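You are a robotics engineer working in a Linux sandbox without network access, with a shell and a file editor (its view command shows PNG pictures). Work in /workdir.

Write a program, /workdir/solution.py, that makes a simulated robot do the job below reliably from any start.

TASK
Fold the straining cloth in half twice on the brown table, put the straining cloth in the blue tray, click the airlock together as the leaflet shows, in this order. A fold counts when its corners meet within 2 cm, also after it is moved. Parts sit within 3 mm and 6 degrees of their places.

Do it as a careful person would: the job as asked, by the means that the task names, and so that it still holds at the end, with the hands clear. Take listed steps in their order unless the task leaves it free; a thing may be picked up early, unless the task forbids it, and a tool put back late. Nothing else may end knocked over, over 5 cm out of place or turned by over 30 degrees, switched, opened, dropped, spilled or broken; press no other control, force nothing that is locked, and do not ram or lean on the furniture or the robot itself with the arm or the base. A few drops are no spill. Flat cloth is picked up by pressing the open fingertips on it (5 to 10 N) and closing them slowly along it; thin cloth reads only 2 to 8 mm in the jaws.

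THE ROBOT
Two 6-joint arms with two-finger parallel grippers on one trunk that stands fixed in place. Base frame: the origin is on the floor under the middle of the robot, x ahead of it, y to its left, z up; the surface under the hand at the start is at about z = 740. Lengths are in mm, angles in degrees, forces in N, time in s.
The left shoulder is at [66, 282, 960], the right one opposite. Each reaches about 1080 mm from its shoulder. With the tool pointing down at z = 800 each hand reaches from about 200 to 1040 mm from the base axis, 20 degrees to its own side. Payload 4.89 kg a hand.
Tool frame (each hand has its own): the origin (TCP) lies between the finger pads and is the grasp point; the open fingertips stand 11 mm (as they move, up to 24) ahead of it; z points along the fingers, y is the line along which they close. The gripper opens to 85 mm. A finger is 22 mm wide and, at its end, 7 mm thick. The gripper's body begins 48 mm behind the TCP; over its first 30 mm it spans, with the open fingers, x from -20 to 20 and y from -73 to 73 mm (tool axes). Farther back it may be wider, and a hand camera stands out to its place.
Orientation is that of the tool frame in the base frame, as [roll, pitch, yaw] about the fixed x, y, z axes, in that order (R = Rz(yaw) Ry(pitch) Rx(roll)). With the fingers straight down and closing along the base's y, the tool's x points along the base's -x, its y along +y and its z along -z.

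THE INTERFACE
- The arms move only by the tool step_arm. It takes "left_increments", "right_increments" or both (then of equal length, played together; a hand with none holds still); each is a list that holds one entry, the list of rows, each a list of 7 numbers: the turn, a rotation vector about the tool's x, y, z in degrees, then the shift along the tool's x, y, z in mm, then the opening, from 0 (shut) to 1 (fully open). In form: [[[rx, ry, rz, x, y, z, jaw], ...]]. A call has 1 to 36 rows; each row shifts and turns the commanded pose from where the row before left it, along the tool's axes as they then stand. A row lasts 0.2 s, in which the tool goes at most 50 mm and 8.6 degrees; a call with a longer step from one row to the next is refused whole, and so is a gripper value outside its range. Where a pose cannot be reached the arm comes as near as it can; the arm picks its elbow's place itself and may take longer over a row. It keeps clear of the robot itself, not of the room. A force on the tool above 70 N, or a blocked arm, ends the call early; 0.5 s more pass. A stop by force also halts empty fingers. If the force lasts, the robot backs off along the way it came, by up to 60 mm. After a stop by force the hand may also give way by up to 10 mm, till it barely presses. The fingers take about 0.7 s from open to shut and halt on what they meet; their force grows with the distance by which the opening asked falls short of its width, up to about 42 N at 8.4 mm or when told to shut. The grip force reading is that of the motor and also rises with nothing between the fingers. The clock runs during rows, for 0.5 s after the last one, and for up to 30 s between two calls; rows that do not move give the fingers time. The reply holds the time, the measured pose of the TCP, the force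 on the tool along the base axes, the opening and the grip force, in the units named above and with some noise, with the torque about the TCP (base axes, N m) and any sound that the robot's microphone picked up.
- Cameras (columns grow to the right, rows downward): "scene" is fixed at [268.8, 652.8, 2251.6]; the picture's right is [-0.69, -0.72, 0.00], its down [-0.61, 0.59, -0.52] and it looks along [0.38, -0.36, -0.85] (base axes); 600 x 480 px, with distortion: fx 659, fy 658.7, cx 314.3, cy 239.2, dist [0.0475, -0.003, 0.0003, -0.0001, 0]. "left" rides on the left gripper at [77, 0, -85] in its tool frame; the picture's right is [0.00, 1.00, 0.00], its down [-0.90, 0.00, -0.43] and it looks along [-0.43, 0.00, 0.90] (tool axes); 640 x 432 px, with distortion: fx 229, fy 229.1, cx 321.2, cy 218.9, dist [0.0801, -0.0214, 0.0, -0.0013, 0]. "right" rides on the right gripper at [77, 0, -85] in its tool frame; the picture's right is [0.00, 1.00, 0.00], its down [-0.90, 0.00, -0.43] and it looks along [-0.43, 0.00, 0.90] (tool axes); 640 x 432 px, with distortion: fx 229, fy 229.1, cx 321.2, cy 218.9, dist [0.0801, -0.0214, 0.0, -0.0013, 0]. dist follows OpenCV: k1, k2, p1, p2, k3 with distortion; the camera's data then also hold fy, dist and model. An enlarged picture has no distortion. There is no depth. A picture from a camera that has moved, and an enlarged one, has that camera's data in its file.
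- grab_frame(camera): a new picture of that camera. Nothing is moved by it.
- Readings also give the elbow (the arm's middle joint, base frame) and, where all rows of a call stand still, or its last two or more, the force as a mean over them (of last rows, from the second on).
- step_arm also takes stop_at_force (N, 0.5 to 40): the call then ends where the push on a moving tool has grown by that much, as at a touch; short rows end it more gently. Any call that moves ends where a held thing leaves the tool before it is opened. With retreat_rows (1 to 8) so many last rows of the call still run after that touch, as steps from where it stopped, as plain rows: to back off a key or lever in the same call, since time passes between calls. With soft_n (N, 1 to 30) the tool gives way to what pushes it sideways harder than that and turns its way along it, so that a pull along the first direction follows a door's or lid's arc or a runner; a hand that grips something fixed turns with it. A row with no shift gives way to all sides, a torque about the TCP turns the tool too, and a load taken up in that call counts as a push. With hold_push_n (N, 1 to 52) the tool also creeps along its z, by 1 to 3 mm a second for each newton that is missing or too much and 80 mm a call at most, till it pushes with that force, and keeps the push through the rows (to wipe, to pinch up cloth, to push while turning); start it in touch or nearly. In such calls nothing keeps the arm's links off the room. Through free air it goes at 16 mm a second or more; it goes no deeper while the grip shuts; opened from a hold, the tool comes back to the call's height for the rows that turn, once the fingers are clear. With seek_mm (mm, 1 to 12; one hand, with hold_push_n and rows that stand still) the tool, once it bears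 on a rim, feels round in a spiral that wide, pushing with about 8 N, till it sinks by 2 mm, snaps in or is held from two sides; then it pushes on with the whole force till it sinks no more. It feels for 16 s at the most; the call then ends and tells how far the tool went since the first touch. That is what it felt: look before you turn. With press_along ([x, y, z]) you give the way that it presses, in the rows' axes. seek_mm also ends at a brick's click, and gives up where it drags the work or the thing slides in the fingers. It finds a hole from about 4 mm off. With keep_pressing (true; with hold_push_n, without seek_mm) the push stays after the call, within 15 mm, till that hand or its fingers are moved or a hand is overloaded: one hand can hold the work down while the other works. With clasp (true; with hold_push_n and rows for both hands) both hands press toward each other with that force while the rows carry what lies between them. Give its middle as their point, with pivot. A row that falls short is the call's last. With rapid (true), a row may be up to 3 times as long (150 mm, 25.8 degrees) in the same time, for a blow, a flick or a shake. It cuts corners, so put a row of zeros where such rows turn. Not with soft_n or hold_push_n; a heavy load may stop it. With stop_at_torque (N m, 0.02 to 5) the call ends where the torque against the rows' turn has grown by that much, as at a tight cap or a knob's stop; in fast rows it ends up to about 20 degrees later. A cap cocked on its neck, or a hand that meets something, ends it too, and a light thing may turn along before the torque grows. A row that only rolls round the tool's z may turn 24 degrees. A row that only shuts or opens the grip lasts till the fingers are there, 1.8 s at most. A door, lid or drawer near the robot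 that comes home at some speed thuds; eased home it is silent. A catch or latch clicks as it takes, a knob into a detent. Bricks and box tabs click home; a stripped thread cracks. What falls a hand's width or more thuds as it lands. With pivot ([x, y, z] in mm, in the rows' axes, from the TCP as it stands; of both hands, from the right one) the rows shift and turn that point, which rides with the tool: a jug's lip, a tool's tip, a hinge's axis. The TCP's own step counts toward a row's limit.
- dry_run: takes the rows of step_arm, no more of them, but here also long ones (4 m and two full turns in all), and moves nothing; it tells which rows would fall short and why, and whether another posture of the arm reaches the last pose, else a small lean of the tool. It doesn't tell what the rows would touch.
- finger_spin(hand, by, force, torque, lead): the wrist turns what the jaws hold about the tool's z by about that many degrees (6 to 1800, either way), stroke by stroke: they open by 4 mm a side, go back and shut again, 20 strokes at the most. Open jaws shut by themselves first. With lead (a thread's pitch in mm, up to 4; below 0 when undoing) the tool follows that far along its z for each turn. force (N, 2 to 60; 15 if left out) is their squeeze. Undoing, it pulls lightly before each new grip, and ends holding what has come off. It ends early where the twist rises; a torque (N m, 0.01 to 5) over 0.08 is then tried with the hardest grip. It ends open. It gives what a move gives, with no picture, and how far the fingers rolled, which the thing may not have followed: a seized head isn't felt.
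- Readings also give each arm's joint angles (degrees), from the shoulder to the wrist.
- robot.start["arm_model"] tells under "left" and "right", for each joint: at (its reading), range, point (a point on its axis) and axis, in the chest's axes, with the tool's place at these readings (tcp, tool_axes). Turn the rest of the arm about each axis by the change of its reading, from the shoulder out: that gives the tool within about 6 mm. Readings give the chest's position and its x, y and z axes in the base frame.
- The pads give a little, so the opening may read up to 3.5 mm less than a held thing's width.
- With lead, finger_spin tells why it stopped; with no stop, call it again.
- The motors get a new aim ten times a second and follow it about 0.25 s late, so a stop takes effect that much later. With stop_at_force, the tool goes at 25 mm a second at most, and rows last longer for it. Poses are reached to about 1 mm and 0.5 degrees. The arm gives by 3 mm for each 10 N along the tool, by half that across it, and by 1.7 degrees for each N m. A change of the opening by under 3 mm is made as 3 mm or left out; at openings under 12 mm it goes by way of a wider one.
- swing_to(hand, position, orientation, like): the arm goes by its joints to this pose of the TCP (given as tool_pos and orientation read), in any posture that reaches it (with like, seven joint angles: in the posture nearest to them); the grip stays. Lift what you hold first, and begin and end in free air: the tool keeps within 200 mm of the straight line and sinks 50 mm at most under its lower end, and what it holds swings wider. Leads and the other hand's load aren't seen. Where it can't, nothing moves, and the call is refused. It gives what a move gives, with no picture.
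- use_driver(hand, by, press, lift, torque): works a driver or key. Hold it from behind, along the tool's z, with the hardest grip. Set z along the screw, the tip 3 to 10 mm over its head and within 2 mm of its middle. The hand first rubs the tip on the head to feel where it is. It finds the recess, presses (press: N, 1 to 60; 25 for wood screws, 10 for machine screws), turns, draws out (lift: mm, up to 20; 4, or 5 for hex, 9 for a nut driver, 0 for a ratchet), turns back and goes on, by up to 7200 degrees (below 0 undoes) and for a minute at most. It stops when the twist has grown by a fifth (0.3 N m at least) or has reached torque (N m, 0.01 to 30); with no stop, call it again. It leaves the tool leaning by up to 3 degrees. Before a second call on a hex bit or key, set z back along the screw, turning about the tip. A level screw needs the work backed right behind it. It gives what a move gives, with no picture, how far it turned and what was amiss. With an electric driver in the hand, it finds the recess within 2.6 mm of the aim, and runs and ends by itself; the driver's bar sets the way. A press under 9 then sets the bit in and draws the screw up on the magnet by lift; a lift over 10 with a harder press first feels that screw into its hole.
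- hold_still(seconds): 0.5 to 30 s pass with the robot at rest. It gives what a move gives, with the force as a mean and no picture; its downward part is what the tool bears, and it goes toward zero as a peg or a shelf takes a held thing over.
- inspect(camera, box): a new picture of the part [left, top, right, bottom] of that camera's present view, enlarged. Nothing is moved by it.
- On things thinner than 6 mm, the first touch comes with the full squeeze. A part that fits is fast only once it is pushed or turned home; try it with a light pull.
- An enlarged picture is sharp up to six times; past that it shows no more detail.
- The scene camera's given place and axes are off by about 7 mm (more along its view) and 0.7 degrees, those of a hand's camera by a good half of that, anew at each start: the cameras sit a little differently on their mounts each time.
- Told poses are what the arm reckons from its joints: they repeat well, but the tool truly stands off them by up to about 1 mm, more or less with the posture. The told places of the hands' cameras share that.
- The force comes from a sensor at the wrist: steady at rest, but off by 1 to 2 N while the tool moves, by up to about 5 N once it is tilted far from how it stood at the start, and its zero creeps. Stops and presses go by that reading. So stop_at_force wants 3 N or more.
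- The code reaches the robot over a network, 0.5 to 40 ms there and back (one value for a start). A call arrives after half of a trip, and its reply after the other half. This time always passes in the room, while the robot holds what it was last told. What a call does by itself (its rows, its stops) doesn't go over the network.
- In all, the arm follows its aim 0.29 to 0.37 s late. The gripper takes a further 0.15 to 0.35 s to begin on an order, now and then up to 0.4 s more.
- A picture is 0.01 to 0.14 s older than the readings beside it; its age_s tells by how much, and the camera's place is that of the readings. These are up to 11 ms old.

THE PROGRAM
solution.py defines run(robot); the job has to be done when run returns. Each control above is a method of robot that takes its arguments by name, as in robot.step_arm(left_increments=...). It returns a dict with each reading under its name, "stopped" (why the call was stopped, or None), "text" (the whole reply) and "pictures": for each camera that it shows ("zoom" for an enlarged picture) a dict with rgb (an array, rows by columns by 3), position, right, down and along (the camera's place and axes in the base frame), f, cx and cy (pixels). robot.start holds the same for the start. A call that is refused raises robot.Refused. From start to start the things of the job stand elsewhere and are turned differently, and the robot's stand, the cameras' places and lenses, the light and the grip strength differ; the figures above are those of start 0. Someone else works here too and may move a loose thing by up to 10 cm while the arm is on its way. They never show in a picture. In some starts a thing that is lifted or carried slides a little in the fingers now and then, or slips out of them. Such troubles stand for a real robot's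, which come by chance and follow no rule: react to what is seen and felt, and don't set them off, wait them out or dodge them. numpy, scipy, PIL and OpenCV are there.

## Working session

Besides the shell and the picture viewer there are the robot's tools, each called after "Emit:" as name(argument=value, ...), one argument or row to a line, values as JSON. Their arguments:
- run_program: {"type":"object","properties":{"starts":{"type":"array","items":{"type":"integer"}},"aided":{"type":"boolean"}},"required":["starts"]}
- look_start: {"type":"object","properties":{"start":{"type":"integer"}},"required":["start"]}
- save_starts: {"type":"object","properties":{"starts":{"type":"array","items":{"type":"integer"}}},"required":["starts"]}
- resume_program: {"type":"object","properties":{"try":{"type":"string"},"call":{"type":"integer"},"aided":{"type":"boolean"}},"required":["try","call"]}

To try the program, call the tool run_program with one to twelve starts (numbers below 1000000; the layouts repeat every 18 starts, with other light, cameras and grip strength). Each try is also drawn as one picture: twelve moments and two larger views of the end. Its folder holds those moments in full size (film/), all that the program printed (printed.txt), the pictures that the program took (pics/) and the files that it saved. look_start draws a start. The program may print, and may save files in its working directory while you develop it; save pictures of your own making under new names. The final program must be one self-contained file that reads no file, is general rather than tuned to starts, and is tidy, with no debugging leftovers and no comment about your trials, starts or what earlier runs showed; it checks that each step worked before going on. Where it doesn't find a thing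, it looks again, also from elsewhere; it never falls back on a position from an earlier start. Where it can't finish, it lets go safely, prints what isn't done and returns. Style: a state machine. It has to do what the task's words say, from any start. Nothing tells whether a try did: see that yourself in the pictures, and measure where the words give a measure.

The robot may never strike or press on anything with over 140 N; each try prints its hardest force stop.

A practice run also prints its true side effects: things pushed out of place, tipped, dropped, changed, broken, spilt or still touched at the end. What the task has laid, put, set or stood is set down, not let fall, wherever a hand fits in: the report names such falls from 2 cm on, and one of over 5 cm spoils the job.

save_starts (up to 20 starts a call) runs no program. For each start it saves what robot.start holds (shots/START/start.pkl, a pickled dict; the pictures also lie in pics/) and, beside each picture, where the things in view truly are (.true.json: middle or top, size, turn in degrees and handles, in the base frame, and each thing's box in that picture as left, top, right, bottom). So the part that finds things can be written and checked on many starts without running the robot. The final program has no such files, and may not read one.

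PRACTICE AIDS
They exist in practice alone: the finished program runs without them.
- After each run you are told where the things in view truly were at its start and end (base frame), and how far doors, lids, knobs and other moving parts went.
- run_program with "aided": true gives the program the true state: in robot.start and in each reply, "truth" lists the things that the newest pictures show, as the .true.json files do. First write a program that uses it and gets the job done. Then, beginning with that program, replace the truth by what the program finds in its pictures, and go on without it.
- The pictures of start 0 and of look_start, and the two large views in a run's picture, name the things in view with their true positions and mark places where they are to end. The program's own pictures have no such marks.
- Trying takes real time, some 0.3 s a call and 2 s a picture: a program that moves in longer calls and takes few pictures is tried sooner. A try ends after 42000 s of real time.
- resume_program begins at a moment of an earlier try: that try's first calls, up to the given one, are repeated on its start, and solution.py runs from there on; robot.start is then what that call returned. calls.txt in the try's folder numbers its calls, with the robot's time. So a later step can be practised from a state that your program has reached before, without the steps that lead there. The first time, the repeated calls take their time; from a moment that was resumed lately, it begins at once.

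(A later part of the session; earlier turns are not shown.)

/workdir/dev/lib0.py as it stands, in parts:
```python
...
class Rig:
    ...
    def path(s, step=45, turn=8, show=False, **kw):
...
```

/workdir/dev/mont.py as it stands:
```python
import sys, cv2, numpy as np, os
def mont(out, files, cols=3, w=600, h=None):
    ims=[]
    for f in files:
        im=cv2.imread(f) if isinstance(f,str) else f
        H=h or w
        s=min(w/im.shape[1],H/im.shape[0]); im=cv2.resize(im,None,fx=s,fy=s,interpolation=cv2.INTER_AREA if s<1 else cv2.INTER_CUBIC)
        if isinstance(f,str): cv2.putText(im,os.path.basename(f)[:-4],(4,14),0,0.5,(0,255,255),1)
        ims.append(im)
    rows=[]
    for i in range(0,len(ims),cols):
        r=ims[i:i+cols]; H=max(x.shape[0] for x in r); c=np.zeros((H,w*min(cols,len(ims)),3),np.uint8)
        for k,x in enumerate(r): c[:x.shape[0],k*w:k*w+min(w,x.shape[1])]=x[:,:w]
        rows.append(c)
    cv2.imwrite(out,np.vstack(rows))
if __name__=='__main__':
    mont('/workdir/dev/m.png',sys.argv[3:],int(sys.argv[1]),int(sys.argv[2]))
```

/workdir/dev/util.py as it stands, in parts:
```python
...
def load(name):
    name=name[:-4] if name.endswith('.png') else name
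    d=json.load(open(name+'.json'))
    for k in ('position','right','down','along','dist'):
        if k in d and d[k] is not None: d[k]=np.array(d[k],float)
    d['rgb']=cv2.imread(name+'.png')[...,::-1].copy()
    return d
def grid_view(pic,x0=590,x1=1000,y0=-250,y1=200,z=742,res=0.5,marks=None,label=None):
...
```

```bash
cd /workdir; sed 's/\.0//g' runs/012_start110/log.txt | grep -v sides | cut -c1-200
```

```text
tow1 pressed t=92.1 rt=31 l: [684, 139, 737] F=[-0.8, 0, 4.9] w=56.4 g=0.9 r: [684, -96, 737] F=[-0.8, 1, 3.7] w=56.4 g=0.4
tow1 slid t=93.8 rt=48 l: [626, 132, 737] F=[1.8, 0.1, 4.8] w=56.4 g=0.7 r: [626, -102, 737] F=[1.5, 0.6, 3.9] w=56.4 g=1.1
    g1al [[579, 182, 735], [845, 171, 742], [847, -157, 750], [577, -152, 735]]
    g1ar [[579, 182, 735], [845, 171, 742], [847, -157, 750], [577, -152, 735]]
g1 closed t=102.3 rt=93 l: [594, 167, 741] F=[-13.7, 0.6, -4.8] w=1.5 g=49.2 r: [595, -136, 741] F=[-14.2, 2.8, -0.5] w=2.4 g=50
    g1cl [[581, 183, 748], [845, 171, 742], [845, -158, 750], [577, -151, 750]]
    g1cr [[581, 183, 748], [845, 171, 742], [845, -158, 750], [577, -151, 750]]
f1 hangs t=105.4 rt=132 l: [546, 169, 1092] F=[0.3, -0.2, -0.8] w=1.5 g=50 r: [546, -138, 1092] F=[-0.4, 0.9, -0.4] w=1.5 g=50.1
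f1hang [[545, 185, 1107], [582, 168, 778], [561, -157, 776], [546, -152, 1112]]
    f1bl [[690, 182, 842], [619, 164, 741], [634, -169, 741], [688, -152, 845]]
    f1br [[690, 182, 842], [619, 164, 741], [634, -169, 741], [688, -152, 845]]
    f1pl [[629, 166, 764], [619, 164, 741], [634, -169, 741], [640, -168, 767]]
    f1pr [[629, 166, 764], [619, 164, 741], [634, -169, 741], [640, -168, 767]]
f1 released t=119 rt=265 l: [599, 149, 758] F=[1.2, 0.2, -1.8] w=15.6 g=0 r: [613, -156, 757] F=[0.7, 1.3, -0.1] w=14.5 g=0.1
f1top [[613, 164, 741], [619, 164, 741], [633, -169, 741], [633, -169, 742]] open 0.51 top 756 area 0.55
f1 GAPS [1, 6, 333, 333, 334, 334] top 756
strip [711.57067871   2.65003967] 171.10385131835938 346.1719665527344 3.14666485786438
turn pressed t=129.2 rt=297 l: [727, 116, 737] F=[-1.2, 0.2, 5.9] w=56.4 g=1.4 r: [681, -112, 738] F=[-1.5, -0.2, 4.5] w=56.4 g=0.2
turn slid t=134.3 rt=346 l: [667, 30, 737] F=[0.6, 1.2, 2.8] w=56.4 g=0 r: [891, -31, 738] F=[-1.5, -1.4, 4.9] w=56.4 g=1
rotop [[610, -79, 741], [611, -73, 741], [944, -82, 741], [944, -82, 741]] open 0.51 top 756 area 0.55
rot GAPS [0, 6, 333, 333, 334, 334] top 756
end [611.67803274   26461508] 169.8773972036169 -1
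tow2 pressed t=143.3 rt=400 l: [640, 330, 987] F=[-0.3, -0.3, -0.5] w=85.2 g=0 r: [660, 0, 729] F=[-0.7, -0.1, 5.5] w=85.7 g=0.8
tow2 slid t=144.6 rt=418 l: [640, 330, 987] F=[-0.3, -0.4, -0.3] w=85.2 g=0 r: [625, 0, 729] F=[1.2, 0.4, 4.9] w=85.2 g=0.1
dry 0 every row is in reach
    g2al [[577, -80, 737], [580, -74, 733], [913, -80, 741], [913, -79, 742]]
    g2ar [[577, -80, 737], [580, -74, 733], [913, -80, 741], [913, -79, 742]]
g2 closed t=154.8 rt=476 l: [595, 67, 744] F=[-11.5, 0.8, 5.3] w=2 g=49.7 r: [595, -67, 741] F=[-14.6, 0.8, -1.4] w=3.2 g=49.8
    g2cl [[576, -82, 751], [579, -74, 748], [904, -78, 741], [905, -77, 742]]
    g2cr [[576, -82, 751], [579, -74, 748], [904, -78, 741], [905, -77, 742]]
    f2bl [[687, -81, 877], [686, -73, 875], [811, -78, 741], [812, -77, 742]]
    f2br [[687, -81, 877], [686, -73, 875], [811, -78, 741], [812, -77, 742]]
lean back 2200000000000007
    f2pl [[798, -74, 770], [796, -66, 768], [811, -78, 741], [811, -77, 744]]
    f2pr [[798, -74, 770], [796, -66, 768], [811, -78, 741], [811, -77, 744]]
f2 released t=165.8 rt=662 l: [814, 75, 780] F=[-0.4, 0.3, 0.1] w=21.9 g=0 r: [815, -60, 780] F=[-0.3, -0.4, -0.2] w=21.9 g=0
f2top [[823, -72, 743], [821, -64, 748], [811, -78, 741], [812, -77, 742]] open 0.27 top 758 area 0.28
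f2 GAPS [2, 10, 12, 14, 17, 19] top 758
tow3 pressed t=174.6 rt=702 l: [641, 330, 986] F=[0, -0.1, -0.3] w=85.2 g=0.1 r: [715, 5, 730] F=[-2, 0.3, 5.7] w=85.7 g=1.3
tow3 slid t=176.4 rt=733 l: [641, 330, 986] F=[0, -0.1, -0.4] w=85.2 g=0 r: [633, 0, 730] F=[0.8, 0.9, 3.1] w=85.2 g=1
    g3ar [[742, -78, 743], [740, -70, 747], [731, -83, 741], [731, -82, 742]]
g3 closed t=185.1 rt=787 l: [641, 330, 986] F=[0, -0.2, -0.4] w=85.2 g=0.1 r: [595, 0, 743] F=[-11.2, -0.6, -0.3] w=3.6 g=49.5
    g3cr [[738, -76, 743], [734, -69, 747], [728, -83, 741], [728, -82, 742]]
thang [[624, -63, 782], [637, -57, 787], [603, -68, 789], [616, -68, 787]]
    tp [[706, -400, 745], [731, -396, 745], [706, -407, 745], [709, -405, 745]]
tray GAPS [2, 7, 7, 24, 25, 26] top 762
[[706, -400, 745], [731, -396, 745], [707, -407, 745], [709, -406, 745]]
```

```bash
cd /workdir; R=runs/012_start110; python3 dev/mont.py 4 400 $R/g1cr.png $R/f1pr.png $R/f1top.png $R/rotop.png $R/g2cr.png $R/f2bl.png $R/f2pl.png $R/f2top.png $R/g3cr.png $R/thang.png $R/tp.png $R/ttop.png
```

```text
(no output)
```

View /workdir/dev/m.png

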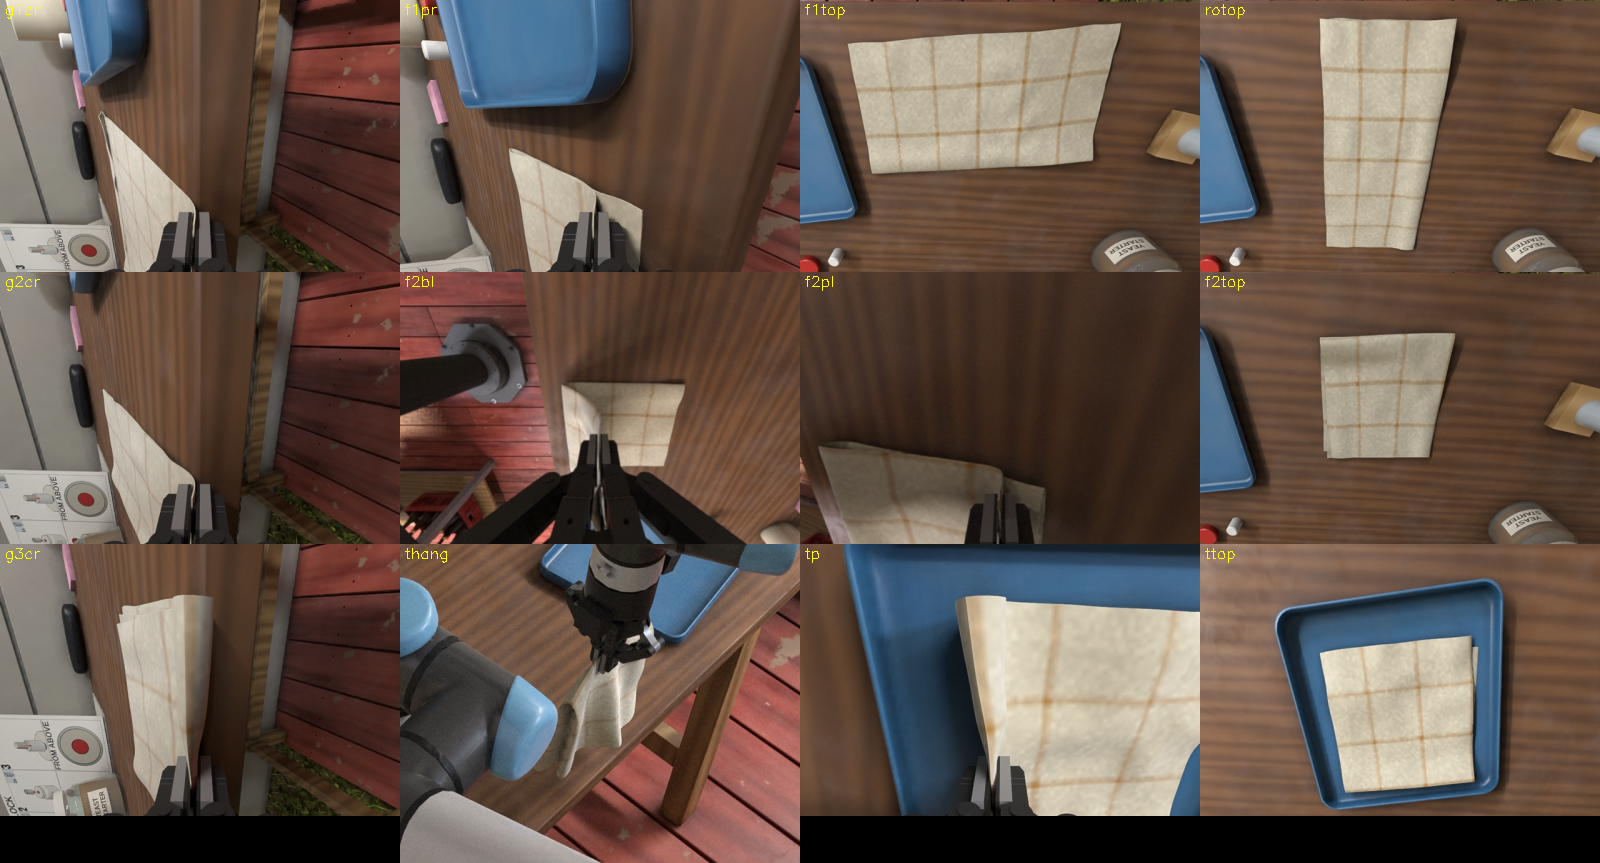

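```bash
cd /workdir; for s in 92 200; do echo == $s; grep -E "pinched|PINCH|stopped|reach|meet" runs/009_start$s/log.txt | sed 's/\.0//g' | cut -c1-170 | tail -9; done; for s in 24 56 96 128 168 200; do grep -E "^d1 pinched|^d1top" runs/007_start$s/log.txt | sed 's/\.0//g; s/F=[^w]*//g' | cut -c1-130 | tr '\n' ' '; echo; done; for s in 2 20 38 56; do grep -E "^d1 pinched|^d1top" runs/009_start$s/log.txt | sed 's/\.0//g; s/F=[^w]*//g' | cut -c1-130 | tr '\n' ' '; echo; done; python3 - <<'E'
import sys; sys.path.insert(0,'/workdir/dev')
from util import *
ims=[grid_view(load('/workdir/runs/007_start56/d0top'),660,940,-170,130,752,0.6,label='d0')]
for s in (24,56,96): ims.append(grid_view(load(f'/workdir/runs/007_start{s}/d1top'),590,1000,-215,225,742,440/380,label=f'{s} d1'))
mont('/workdir/dev/m.png',ims,4,400,460)
E
```

```text
== 92
PINCH d1 right open=36 w=2 g=5
   stopped: stopped in row 12 (left hand): the force on the tool changed by as much as was asked; the commanded 
   stopped: stopped in row 12 (left hand): the force on the tool changed by as much as was asked; the commanded 
f1n2 pinched t=63.3 rt=729 l: [839, 163, 742] F=[-0.6, 0.2, 6.4] w=1.2 g=42.7 r: [908, -120, 741] F=[-0.5, -0.1, 7.1] w=2 g=4.9
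PINCH f1n2 left open=36 w=1.2 g=42.1
PINCH f1n2 right open=36 w=1.5 g=3.2
f1n3 pinched t=92.4 rt=922 l: [831, 156, 742] F=[-1.4, -0.2, 7] w=2 g=42.7 r: [900, -119, 741] F=[1.7, -0.1, 6.6] w=3.2 g=5.6
PINCH f1n3 left open=48 w=2 g=42.7
PINCH f1n3 right open=48 w=2 g=42.2
== 200
d3 pinched t=118.2 rt=1244 l: [641, 188, 742] F=[-0.9, -1.1, 6.5] w=3.6 g=5.8 r: [656, -93, 742] F=[-1, 1.2, 7.7] w=2.7 g=6.3
PINCH d3 left open=48 w=2.4 g=37.8
PINCH d3 right open=48 w=2.4 g=4.4
   stopped: stopped in row 5 (left hand): the force on the tool changed by as much as was asked; the commanded p
   stopped: stopped in row 5 (left hand): the force on the tool changed by as much as was asked; the commanded p
    right hand out of reach, approached as far as the arm can: row 18 (row 18: joint 3 at its end (1 is at the shoulder); short by 16 mm and 8 degrees)
f1n4 pinched t=153.9 rt=1477 l: [703, 64, 840] F=[-0.2, -0.3, -0.5] w=0 g=30.8 r: [929, -79, 858] F=[0.1, 0.6, -0.2] w=0 g=26.9
PINCH f1n4 left open=60 w=0 g=30.9
PINCH f1n4 right open=60 w=0 g=27.2
d1 pinched in 8.9 t=17 rt=274 l: [797, 28, 742] w=3.2 g=6.1 r: [758, -127, 742] w=1.7 g=37.6 d1top [[892, 198, 741], [746, 117, 741], [880, -183, 741], [908, 112, 750]] open 0.47 top 788 area 0.57 
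d1 pinched in 4.4 t=12.1 rt=150 l: [792, 36, 742] w=2.1 g=37.1 r: [755, -122, 743] w=2.1 g=36.7 d1top [[857, 172, 741], [674, 77, 741], [888, -180, 741], [907, 130, 744]] open 0.57 top 795 area 0.69 
d1 pinched in 10.7 t=17.5 rt=291 l: [786, 27, 743] w=7.5 g=28.8 r: [763, -119, 742] w=1.7 g=48.5 d1top [[869, 225, 741], [679, -22, 741], [897, -217, 761], [783, 29, 741]] open 0.6 top 764 area 0.69 
d1 pinched in 10.1 t=18.7 rt=319 l: [795, 29, 742] w=3.2 g=11 r: [756, -126, 742] w=2.8 g=4.8 d1top [[864, 196, 747], [729, 129, 741], [885, -162, 741], [911, 140, 761]] open 0.51 top 782 area 0.59 
d1 pinched in 9.1 t=15.4 rt=278 l: [794, 31, 743] w=2.5 g=8.6 r: [754, -122, 742] w=3.2 g=13 d1top [[868, 196, 741], [686, 53, 741], [895, -203, 741], [900, 109, 744]] open 0.62 top 795 area 0.71 
d1 pinched in 9.8 t=16.4 rt=257 l: [785, 32, 741] w=5.6 g=26.8 r: [749, -123, 742] w=4.1 g=6.5 d1top [[870, 219, 764], [688, 96, 742], [875, -174, 748], [906, 123, 742]] open 0.6 top 774 area 0.67 
d1 pinched t=24 rt=312 l: [788, 38, 742] w=2.7 g=7.6 r: [749, -117, 742] w=2.3 g=7.1 d1top [[866, 174, 741], [679, 75, 741], [889, -185, 741], [768, 58, 743]] open 0.56 top 788 area 0.64 
d1 pinched t=25.5 rt=316 l: [795, 31, 742] w=3.3 g=4.7 r: [757, -124, 742] w=3.3 g=7.3 d1top [[856, 202, 741], [684, 80, 741], [900, -173, 741], [903, 133, 749]] open 0.56 top 790 area 0.66 
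d1 pinched t=19.4 rt=229 l: [792, 37, 742] w=2.4 g=10.5 r: [755, -121, 741] w=2 g=51.1 d1top [[967, 203, 741], [728, 113, 741], [895, -172, 746], [919, 128, 751]] open 0.5 top 799 area 0.59 
d1 pinched t=23.3 rt=297 l: [792, 36, 742] w=3.1 g=4.2 r: [758, -121, 743] w=2.8 g=3.7 d1top [[881, 217, 754], [701, 88, 741], [885, -180, 741], [905, 130, 748]] open 0.55 top 794 area 0.65 
```

View /workdir/dev/m.png

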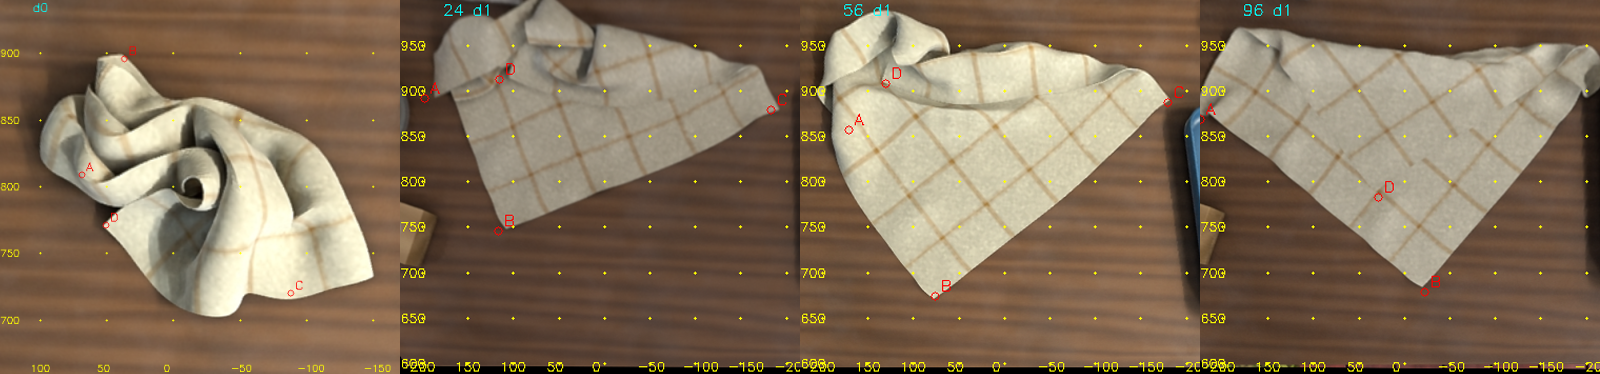

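```bash
cd /workdir; ls dev runs | head -100; wc -l dev/*.py; cat dev/lib0.py dev/lib3.py
```

```text
dev:
a1.py
al.py
e1.py
e2.py
e3.py
e4.py
e5.py
e6.py
e7.py
ik.py
leaf.png
lib0.py
lib1.py
lib2.py
lib3.py
lib4.py
m.png
mock.py
mont.py
sc0.png
sc1.png
sc2.png
t1.py
util.py
v1.py

runs:
002_start0
003_start2
004_start2
004_start20
005_start114
005_start128
005_start146
005_start168
005_start186
005_start2
005_start200
005_start24
005_start42
005_start56
005_start74
005_start96
007_start114
007_start128
007_start146
007_start168
007_start186
007_start2
007_start200
007_start24
007_start42
007_start56
007_start74
007_start96
008_start2
008_start3
008_start4
008_start9
009_start110
009_start128
009_start146
009_start164
009_start182
009_start2
009_start20
009_start200
009_start38
009_start56
009_start74
009_start92
010_start110
011_start38
012_start110
   95 dev/a1.py
   15 dev/al.py
   28 dev/e1.py
   21 dev/e2.py
   20 dev/e3.py
   44 dev/e4.py
   66 dev/e5.py
  126 dev/e6.py
   73 dev/e7.py
   24 dev/ik.py
  122 dev/lib0.py
   58 dev/lib1.py
  131 dev/lib2.py
  180 dev/lib3.py
   47 dev/lib4.py
   68 dev/mock.py
   17 dev/mont.py
   12 dev/t1.py
   24 dev/util.py
    9 dev/v1.py
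 1180 total
import numpy as np, cv2, time, pickle, json
from scipy.spatial.transform import Rotation as Rot, Slerp

def rpy(o): return Rot.from_euler('xyz', o, degrees=True).as_matrix()
DOWN = rpy([180, 0, 180])
def rz(a): return Rot.from_euler('z', a, degrees=True).as_matrix()
def ry(a): return Rot.from_euler('y', a, degrees=True).as_matrix()
def rx(a): return Rot.from_euler('x', a, degrees=True).as_matrix()

class Rig:
    def __init__(s, robot):
        s.r = robot; s.last = robot.start; s.n = 0
        s.jaw = {h: min(1, robot.start[h + '_width'] / 85) for h in ('left', 'right')}
        for h in s.jaw:
            if robot.start[h + '_width'] < 10: s.jaw[h] = 0.0
    def pos(s, h): return np.array(s.last[h + '_tool_pos'], float)
    def rot(s, h): return rpy(s.last[h + '_orientation'])
    def take(s, rep):
        s.last = {**s.last, **rep}; return rep
    def rows(s, h, ways, counts):
        p, R, j = s.pos(h), s.rot(h), s.jaw[h]; out = []
        for (p1, R1, j1), n in zip(ways, counts):
            p1 = p if p1 is None else np.array(p1, float); R1 = R if R1 is None else R1
            j = j if j1 is None else j1
            rv = Rot.from_matrix(R.T @ R1).as_rotvec() / n; dp = (p1 - p) / n
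            for k in range(n):
                out.append([*np.degrees(rv), *(R.T @ dp), j]); R = R @ Rot.from_rotvec(rv).as_matrix()
            p = p1
        s.jaw[h] = j
        return [[float(v) for v in r] for r in out]
    def path(s, step=45, turn=8, show=False, **kw):
        plans = {h: kw.pop(h) for h in ('left', 'right') if h in kw}
        counts = None
        for h, ways in plans.items():
            p, R = s.pos(h), s.rot(h); c = []
            for p1, R1, j in ways:
                p1 = p if p1 is None else np.array(p1, float); R1 = R if R1 is None else R1
                c.append(max(1, int(np.ceil(np.linalg.norm(p1 - p) / step)), int(np.ceil(np.degrees(Rot.from_matrix(R.T @ R1).magnitude()) / turn))))
                p, R = p1, R1
            counts = c if counts is None else np.maximum(counts, c)
        rows = {h: s.rows(h, w, counts) for h, w in plans.items()}
        N = int(sum(counts)); t0 = time.time()
        for a in range(0, N, 36):
            rep = s.take(s.r.step_arm(**{h + '_increments': [r[a:a + 36]] for h, r in rows.items()}, **kw))
            if rep['stopped']: break
        for h in plans: s.report(h, rep)
        if show: print(rep['text'])
        return rep
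    def report(s, h, rep):
        print(f"t={s.last['time_s']} {h} p={s.last[h+'_tool_pos']} o={s.last[h+'_orientation']} F={s.last[h+'_contact_force']} w={s.last[h+'_width']} g={s.last[h+'_gripper_force']} stop={rep['stopped']}")
    def go(s, h, p=None, R=None, jaw=None, **kw): return s.path(**{h: [(p, R, jaw)]}, **kw)
    def still(s, h, n, jaw=None, **kw):
        if jaw is not None: s.jaw[h] = jaw
        rep = s.take(s.r.step_arm(**{h + '_increments': [[[0, 0, 0, 0, 0, 0, s.jaw[h]]] * n]}, **kw)); s.report(h, rep); return rep
    def save(s, name, pic, rep=None):
        cv2.imwrite(name + '.png', np.asarray(pic['rgb'])[..., ::-1])
        d = {k: (np.asarray(v).tolist() if k != 'model' else v) for k, v in pic.items() if k != 'rgb'}
        if rep is not None and 'truth' in rep: d['truth'] = rep['truth']
        d['state'] = {k: v for k, v in s.last.items() if k.startswith(('left_', 'right_'))}
        json.dump(d, open(name + '.json', 'w'))
    def grab(s, cam, name=None):
        rep = s.r.grab_frame(camera=cam); pic = rep['pictures'][cam]
        if 'truth' in rep: s.last['truth'] = rep['truth']
        if name: s.save(name, pic, rep)
        return pic
    def zoom(s, cam, box, name=None):
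        rep = s.r.inspect(camera=cam, box=[int(round(b)) for b in box]); pic = rep['pictures']['zoom']
        if name: s.save(name, pic, rep)
        return pic
    def cloth(s):
        for t in s.last.get('truth', []):
            if t['name'] == 'straining cloth': return t

def project(pic, P):
    d = np.atleast_2d(np.asarray(P, float)) - pic['position']
    z = d @ pic['along']; x = d @ pic['right'] / z; y = d @ pic['down'] / z
    if pic.get('dist') is not None:
        k1, k2, p1, p2, k3 = pic['dist']; r2 = x * x + y * y; g = 1 + k1 * r2 + k2 * r2 ** 2 + k3 * r2 ** 3
        x, y = x * g + 2 * p1 * x * y + p2 * (r2 + 2 * x * x), y * g + p1 * (r2 + 2 * y * y) + 2 * p2 * x * y
    return np.stack([pic['f'] * x + pic['cx'], pic.get('fy', pic['f']) * y + pic['cy']], -1)

def box_at(pic, P, half):
    u = project(pic, P)[0]; z = (np.asarray(P) - pic['position']) @ pic['along']; r = half * pic['f'] / z
    H, W = pic['rgb'].shape[:2]
    return [max(0, u[0] - r), max(0, u[1] - r), min(W, u[0] + r), min(H, u[1] + r)]

BASE = {'left': np.array([60, 420, 960.]), 'right': np.array([60, -420, 960.])}
def stretch(h, p, R):
    w = np.asarray(p, float) - 242 * R[:, 2] - BASE[h]; side = 1 if h == 'left' else -1
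    a = np.arctan2(w[1], w[0]) + side * np.arcsin(133 / np.hypot(*w[:2]))
    out = np.array([np.cos(a), np.sin(a), 0]); n = np.array([-out[1], out[0], 0])
    a5 = np.cross(R[:, 2], n); a5 /= np.linalg.norm(a5)
    q = w - 100 * a5
    return float(np.hypot(q @ out, q[2]))

def tool(yaw, lean=0.0, toward=None):
    """fingers down, camera looking toward yaw; leaned so the fingers point toward the heading `toward`"""
    t = yaw if toward is None else toward
    return rz(t) @ ry(-lean) @ rz(-t) @ rz(yaw) @ DOWN

def tipz(w): return 24 - 13 * (w / 85) ** 2.6

def pinch(g, h, xy, R, w=40, push=7, z0=790, step=4):
    zt = R[:, 2]
    P = np.array([xy[0], xy[1], 740.])
    g.go(h, P - zt * (z0 - 740 + 22), R, w / 85)
    g.go(h, P - zt * 30, R, step=20)
    g.go(h, P - zt * 15, R, step=2.5, stop_at_force=4)
    rows = [[0, 0, 0, 0, 0, 0, w / 85]] * 2 + [[0, 0, 0, 0, 0, 0, x / 85] for x in np.arange(w - step, 11, -step)] + [[0, 0, 0, 0, 0, 0, 0]] * 4
    rep = g.take(g.r.step_arm(**{h + '_increments': [rows]}, hold_push_n=push)); g.jaw[h] = 0.0
    g.report(h, rep)
    return rep

def sc(g, name, P=(780, 0, 850), half=330):
    g.zoom('scene', box_at(g.scene, P, half), name)
    print(name, g.cloth())

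def ortho(pic, x0, x1, y0, y1, z=740, res=1.0):
    """picture of the plane z; rows run toward -x, columns toward -y (as the robot would see it)"""
    X, Y = np.meshgrid(np.arange(x1, x0, -res), np.arange(y1, y0, -res), indexing='ij')
    uv = project(pic, np.stack([X.ravel(), Y.ravel(), np.full(X.size, z)], -1)).astype(np.float32).reshape(*X.shape, 2)
    return cv2.remap(np.asarray(pic['rgb']), uv[..., 0], uv[..., 1], cv2.INTER_LINEAR)
import os
HANDS = ('left', 'right'); SIDE = {'left': 1, 'right': -1}
LOG = open('log.txt', 'w')
def log(*a): print(*a, file=LOG, flush=True)
def u(a): return np.array([np.cos(np.radians(a)), np.sin(np.radians(a))])
def head(v): return float(np.degrees(np.arctan2(v[1], v[0])))
def wrap(a): return (a + 180) % 360 - 180
def half(a, mid=0): return (a - mid + 90) % 180 - 90 + mid
def tcp(tip, R): return np.asarray(tip, float) - 24 * R[:, 2]
def tip(g, h): return g.pos(h) + 24 * g.rot(h)[:, 2]
def unit(v): return v / np.linalg.norm(v)
def perp(v): return np.array([-v[1], v[0]])
def posed(h, p, yaw, lean=0, toward=None, axis=False):
    t = head(np.asarray(p[:2]) - BASE[h][:2]) if toward is None else toward
    if axis: t = yaw if abs(wrap(yaw - t)) < 90 else yaw + 180
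    for l in range(lean, 56, 2):
        R = tool(yaw, l, t)
        if stretch(h, tcp(p, R), R) < 806: break
    return R
def leaned(h, p, yaw, lean, toward):
    for l in np.arange(lean, -30, -1.0):
        R = tool(yaw, l, toward)
        if stretch(h, tcp(p, R), R) < 808: break
    return R
def quiet(g, h, rep):
    if rep['stopped']: log('   stopped:', rep['stopped'][:100])
Rig.report = quiet
def show(g, tag):
    log(f"{tag} t={g.last['time_s']} rt={time.time()-g.t0:.0f} " + ' '.join(f"{h[0]}: {np.round(tip(g,h)).astype(int).tolist()} F={g.last[h+'_contact_force']} w={g.last[h+'_width']} g={g.last[h+'_gripper_force']}" for h in HANDS))
def tips(g, step=45, **kw):
    """hand=[(tip, yaw or R, width)]"""
    ways = {}
    for h in HANDS:
        if h in kw:
            ways[h] = []
            for p, y, w in kw.pop(h):
                R = y if isinstance(y, np.ndarray) else posed(h, p, y)
                ways[h].append((tcp(p, R), R, None if w is None else w / 85))
    rep = g.path(step=step, **ways, **kw)
    for l in rep['text'].split('\n'):
        if 'out of reach' in l or 'would meet' in l: log('   ', l[:200])
    return rep
def view(g, h, pts, name):
    if not hasattr(g, 'cam'):
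        g.cam = {'scene': (g.r.start['pictures']['scene'], {})}
        for k in HANDS:
            p = g.r.start['pictures'][k]; R, t = rpy(g.r.start[k + '_orientation']), np.array(g.r.start[k + '_tool_pos'])
            g.cam[k] = (p, {a: R.T @ (p[a] - (t if a == 'position' else 0)) for a in ('position', 'right', 'down', 'along')})
    p = dict(g.cam[h][0])
    if h != 'scene':
        R, t = g.rot(h), g.pos(h); p.update({k: R @ v + (t if k == 'position' else 0) for k, v in g.cam[h][1].items()})
    uv = project(p, pts)
    rep = g.r.inspect(camera=h, box=[int(v) for v in [*np.maximum(uv.min(0), 0), *np.minimum(uv.max(0), p['rgb'].shape[1::-1])]])
    if 'truth' in rep: g.last['truth'] = rep['truth']; g.things.update({t['name']: t for t in rep['truth']})
    g.save(name, rep['pictures']['zoom'], rep)
    return rep['pictures']['zoom']
def side(g, name, P=(680, 0, 850), r=230):
    view(g, 'scene', [np.array(P) + r * np.array([a, b, c]) for a in (-.7, .7) for b in (-.8, .8) for c in (-.7, .7)], name)
    log(name, g.things['straining cloth'].get('own_corners'))
X0, X1, Y0, Y1 = 596, 1010, -260, 260
def segment(pic, boxes=()):
    o = cv2.GaussianBlur(ortho(pic, X0, X1, Y0, Y1, 742, 1.0).astype(np.float32), (0, 0), 1) + 4
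    rg = np.log(o[..., 0] / o[..., 1]); ok = o.sum(2) > 20; ok[X1 - 606:] = False
    wood = np.percentile(rg[ok], 75)
    m = (ok & (rg < wood - 0.115) & (rg > wood - 0.40)).astype(np.uint8)
    for P in boxes:
        q = pic['position'] + (P - pic['position']) * ((742 - pic['position'][2]) / (P[:, 2] - pic['position'][2]))[:, None]
        cv2.fillConvexPoly(m, cv2.convexHull(np.stack([Y1 - q[:, 1], X1 - q[:, 0]], -1).astype(np.int32)), 0)
    m = cv2.morphologyEx(m, cv2.MORPH_CLOSE, np.ones((5, 5), np.uint8)); m = cv2.morphologyEx(m, cv2.MORPH_OPEN, cv2.getStructuringElement(cv2.MORPH_ELLIPSE, (5, 5)))
    c = max(cv2.findContours(m, cv2.RETR_EXTERNAL, cv2.CHAIN_APPROX_NONE)[0], key=cv2.contourArea)[:, 0].astype(float)
    return np.stack([X1 - c[:, 1], Y1 - c[:, 0]], -1)
class Shape:
    def __init__(s, c):
        if cv2.contourArea(c.astype(np.float32), True) < 0: c = c[::-1]
        from scipy.ndimage import gaussian_filter1d
        c = gaussian_filter1d(c, 1.5, axis=0, mode='wrap'); c = np.vstack([c, c[:1]])
        d = np.r_[0, np.cumsum(np.linalg.norm(np.diff(c, axis=0), axis=1))]; t = np.arange(0, d[-1], 1.0)
        s.c = c = np.stack([np.interp(t, d, c[:, k]) for k in (0, 1)], -1); s.n = len(c)
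        s.area = cv2.contourArea(c.astype(np.float32))
        def turn(k):
            a, b = c - np.roll(c, k, 0), np.roll(c, -k, 0) - c
            return np.degrees(np.arctan2(a[:, 0] * b[:, 1] - a[:, 1] * b[:, 0], (a * b).sum(1)))
        s.turn = turn(28); s.sharp = turn(9); v = s.turn + 0.5 * s.sharp
        s.corners = [i for i in range(s.n) if s.turn[i] > 38 and v[i] >= v[np.arange(i - 22, i + 23) % s.n].max()]
    def inside(s, p): return cv2.pointPolygonTest(s.c.astype(np.float32), (float(p[0]), float(p[1])), True)
    def arc(s, i, j): return s.c[(i + np.arange((j - i) % s.n + 1)) % s.n]
    def edges(s):
        out = []
        for i in s.corners:
            for j in s.corners:
                d = np.linalg.norm(s.c[j] - s.c[i])
                if not 150 < d < 345: continue
                a = s.arc(i, j); bulge = ((s.c[i] - a) @ perp(unit(s.c[j] - s.c[i]))).max()
                if len(a) > 0.55 * s.n: continue
                q = sum(-0.6 * abs(s.turn[k] - 90) + 0.5 * min(s.sharp[k], 75) for k in (i, j))
                out.append((min(d, 315) - 1.5 * max(0, bulge - 8) + q, i, j, d, bulge))
        return sorted(out, reverse=True)
    def spot(s, corner, close, w, margin=5):
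        """the nearest place to the corner where both fingertips stand on the cloth"""
        e = perp(close); best = None
        G = np.array([(a, b) for a in range(-90, 91, 3) for b in range(-90, 91, 3)], float); G = G[np.argsort(np.hypot(*G.T))]
        for d in G:
            p = corner + d
            if s.inside(p) > 8 and all(s.inside(p + k * (w / 2 + 4) * close + m * e) >= margin for k in (-1, 1) for m in (-7, 7)): return p
        return s.c.mean(0)
def hulls(g):
    out = []
    for n, t in g.things.items():
        if any(k in n for k in ('jar', 'block', 'chamber', 'bell', 'leaflet')) and 'size' in t:
            m = np.array(t['centre'], float); sx, sy, sz = t['size']
            if 'leaflet' in n: continue
            r = max(sx, sy) / 2 * (1.3 if 'block' in n else 1) + 7
            out.append(np.array([[m[0] + r * np.cos(a), m[1] + r * np.sin(a), z] for a in np.arange(0, 6.3, .3) for z in (740, m[2] + sz / 2 + 3)]))
    return out
def top(g, name):
    if type(g.r).__name__ == 'Mock': g.r.pretend(name)
    if max(abs(y) for y in getattr(g, 'yaw', {0: 0}).values()) > 130: tips(g, **{h: [(tip(g, h) + [-30, SIDE[h] * 60, 60], y / 2, None)] for h, y in g.yaw.items()})
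    g.path(left=[([640, 330, 1010], tool(-20), 1)], right=[([742, g.yc - 70, 1085], tool(0, 9), 1)])
    pic = view(g, 'right', [[x, y, 740] for x in (X0, X1) for y in (g.yc - 225, g.yc + 225)], name)
    c = g.things['straining cloth']; S = Shape(segment(pic, hulls(g)))
    k = np.array(c['own_corners']); log(name, c['own_corners'], 'open', c['lies_open'], 'top', c['top_z'], 'area', round(S.area / 320 ** 2, 2))
    log('   sides', [round(float(np.linalg.norm(k[i] - k[(i + 1) % 4]))) for i in range(4)], 'diag', [round(float(np.linalg.norm(k[i] - k[i + 2]))) for i in range(2)], 'corners', [(np.round(S.c[i]).astype(int).tolist(), round(S.turn[i])) for i in S.corners])
    return S
def close_rows(g, w, n):
    ws = [w] * 2 + list(np.linspace(w, 12, n + 1)[1:]) + [0] * 4
    return [[0, 0, 0, g.dither * (-1) ** k * (1 < k < n + 2), 0, 0, float(x) / 85] for k, x in enumerate(ws)]
def pinch(g, spec, tag, need=1.4, floor=740):
    """spec: hand -> (xy, yaw, w); tries again with the hand that came up empty"""
    todo = dict(spec); first = True
    for attempt in range(3):
        Rs = {h: posed(h, [*xy, 800], yaw) for h, (xy, yaw, w) in todo.items()}
        ways = {}
        for h, (xy, yaw, w) in todo.items():
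            z = floor + 2 - (24 - tipz(w))
            ways[h] = ([((tip(g, h) + [*xy, 960]) / 2, yaw / 2, w), ([*xy, 900], yaw, w)] if first else []) + [([*xy, 790], Rs[h], w), ([*xy, z + 22], Rs[h], w), ([*xy, z + 8], Rs[h], w), ([*xy, z + 2], Rs[h], w)]
        if not first:
            for h, (xy, yaw, w) in todo.items(): g.still(h, 1, w / 85)
        tips(g, **ways); first = False
        n = int(max((w - 12) // g.cstep for _, _, w in todo.values()))
        t0 = g.last['time_s']
        g.take(g.r.step_arm(**{h + '_increments': [close_rows(g, w, n)] for h, (_, _, w) in todo.items()}, hold_push_n=g.push))
        for h in todo: g.jaw[h] = 0.0
        show(g, f"{tag} pinched in {g.last['time_s']-t0:.1f}")
        tips(g, step=15, **{h: [(tip(g, h) + [0, 0, 28], Rs[h], None)] for h in todo})
        for h in todo:
            log(f"PINCH {tag} try{attempt} {h} open={todo[h][2]} w={g.last[h+'_width']} g={g.last[h+'_gripper_force']}")
            g.zoom(h, [200, 110, 440, 300], f'{tag}{h[0]}{attempt}')
        todo = {h: (xy, yaw, min(84, w + 12)) for h, (xy, yaw, w) in todo.items() if g.last[h + '_width'] < need}
        if not todo: return True
    return False
def let_go(g, hands, way, w=22, wipe=0, lean=0):
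    g.take(g.r.step_arm(**{h + '_increments': [[[0, 0, 0, 0, 0, 0, w / 85]]] for h in hands}))
    for h in hands: g.jaw[h] = w / 85
    d = np.array([*way, 0]) * wipe
    tips(g, step=20, **{h: [(p, leaned(h, p, g.yaw[h], lean, head(-way)), None) for p in (tip(g, h) + d + [0, 0, 1], tip(g, h) + d + [0, 0, 45])] for h in hands})
    tips(g, **{h: [(tip(g, h) * [1, 1, 0] + [-20, 0, 890], g.yaw[h], None)] for h in hands})
def over_edge(g, tag, hang, end, taut, lean=0, wipe=0, hands=HANDS):
    """lift what the hands hold, let it hang before the table and draw it back on over the edge"""
    yc = g.yc; T = {h: tip(g, h) for h in hands}; mid = np.mean(list(T.values()), 0)
    if len(hands) == 2:
        r = np.linalg.norm((T['left'] - T['right'])[:2]) / 2; turn = wrap(90 - head(T['left'] - T['right']))
    else: r, turn = 0, wrap(half(g.yaw[hands[0]] + g.turn1) - g.yaw[hands[0]]) if g.turn1 else 0
    Y0 = dict(g.yaw)
    def at(h, x, y, z, f, r): return [*(np.array([x, y]) + SIDE[h] * r * u(90 - (1 - f) * turn)), 740 + z], Y0[h] + f * turn, None
    def via(pts, r, **kw): return tips(g, **{h: [at(h, x, y, z, f, r) for x, y, z, f in pts] for h in hands}, **kw)
    pts = [(mid[0], mid[1], hang * 0.45, 0)]
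    if abs(turn) > 25: pts += [(mid[0] + (545 - mid[0]) * f / 2, mid[1] + (yc - mid[1]) * f, hang * (0.7 + 0.3 * f), f) for f in (0.25, 0.5, 0.75, 1)]
    via(pts + [(545, yc, hang + 10, 1)], max(r - 2, 0))
    for h in hands: g.yaw[h] = Y0[h] + turn
    if taut:
        tips(g, step=4, stop_at_force=3, **{h: [([545, yc + SIDE[h] * min(r + 80, 180), 750 + hang], g.rot(h), None)] for h in HANDS})
        r = np.linalg.norm(tip(g, 'left') - tip(g, 'right')) / 2 - 5
    show(g, f'{tag} hangs span={2*r:.0f} turn={turn:.0f}'); side(g, tag + 'hang', (560, yc, 740 + hang / 2))
    ways = {}
    for h in hands:
        ways[h] = [at(h, x, yc, z, 1, max(r - 1, 0)) for x, z in ((545, 70), (590, 28), (end - 90, 22))]
        for x, z, l in ((end - 25, 14, lean * .7), (end, 6 + lean / 8, lean)):
            p, y, _ = at(h, x, yc, z, 1, max(r - 1, 0)); ways[h].append((p, leaned(h, p, y, l, 180), None))
    tips(g, step=g.drag, **ways); show(g, tag + ' laid')
    let_go(g, hands, u(0), wipe=wipe, lean=lean)
```

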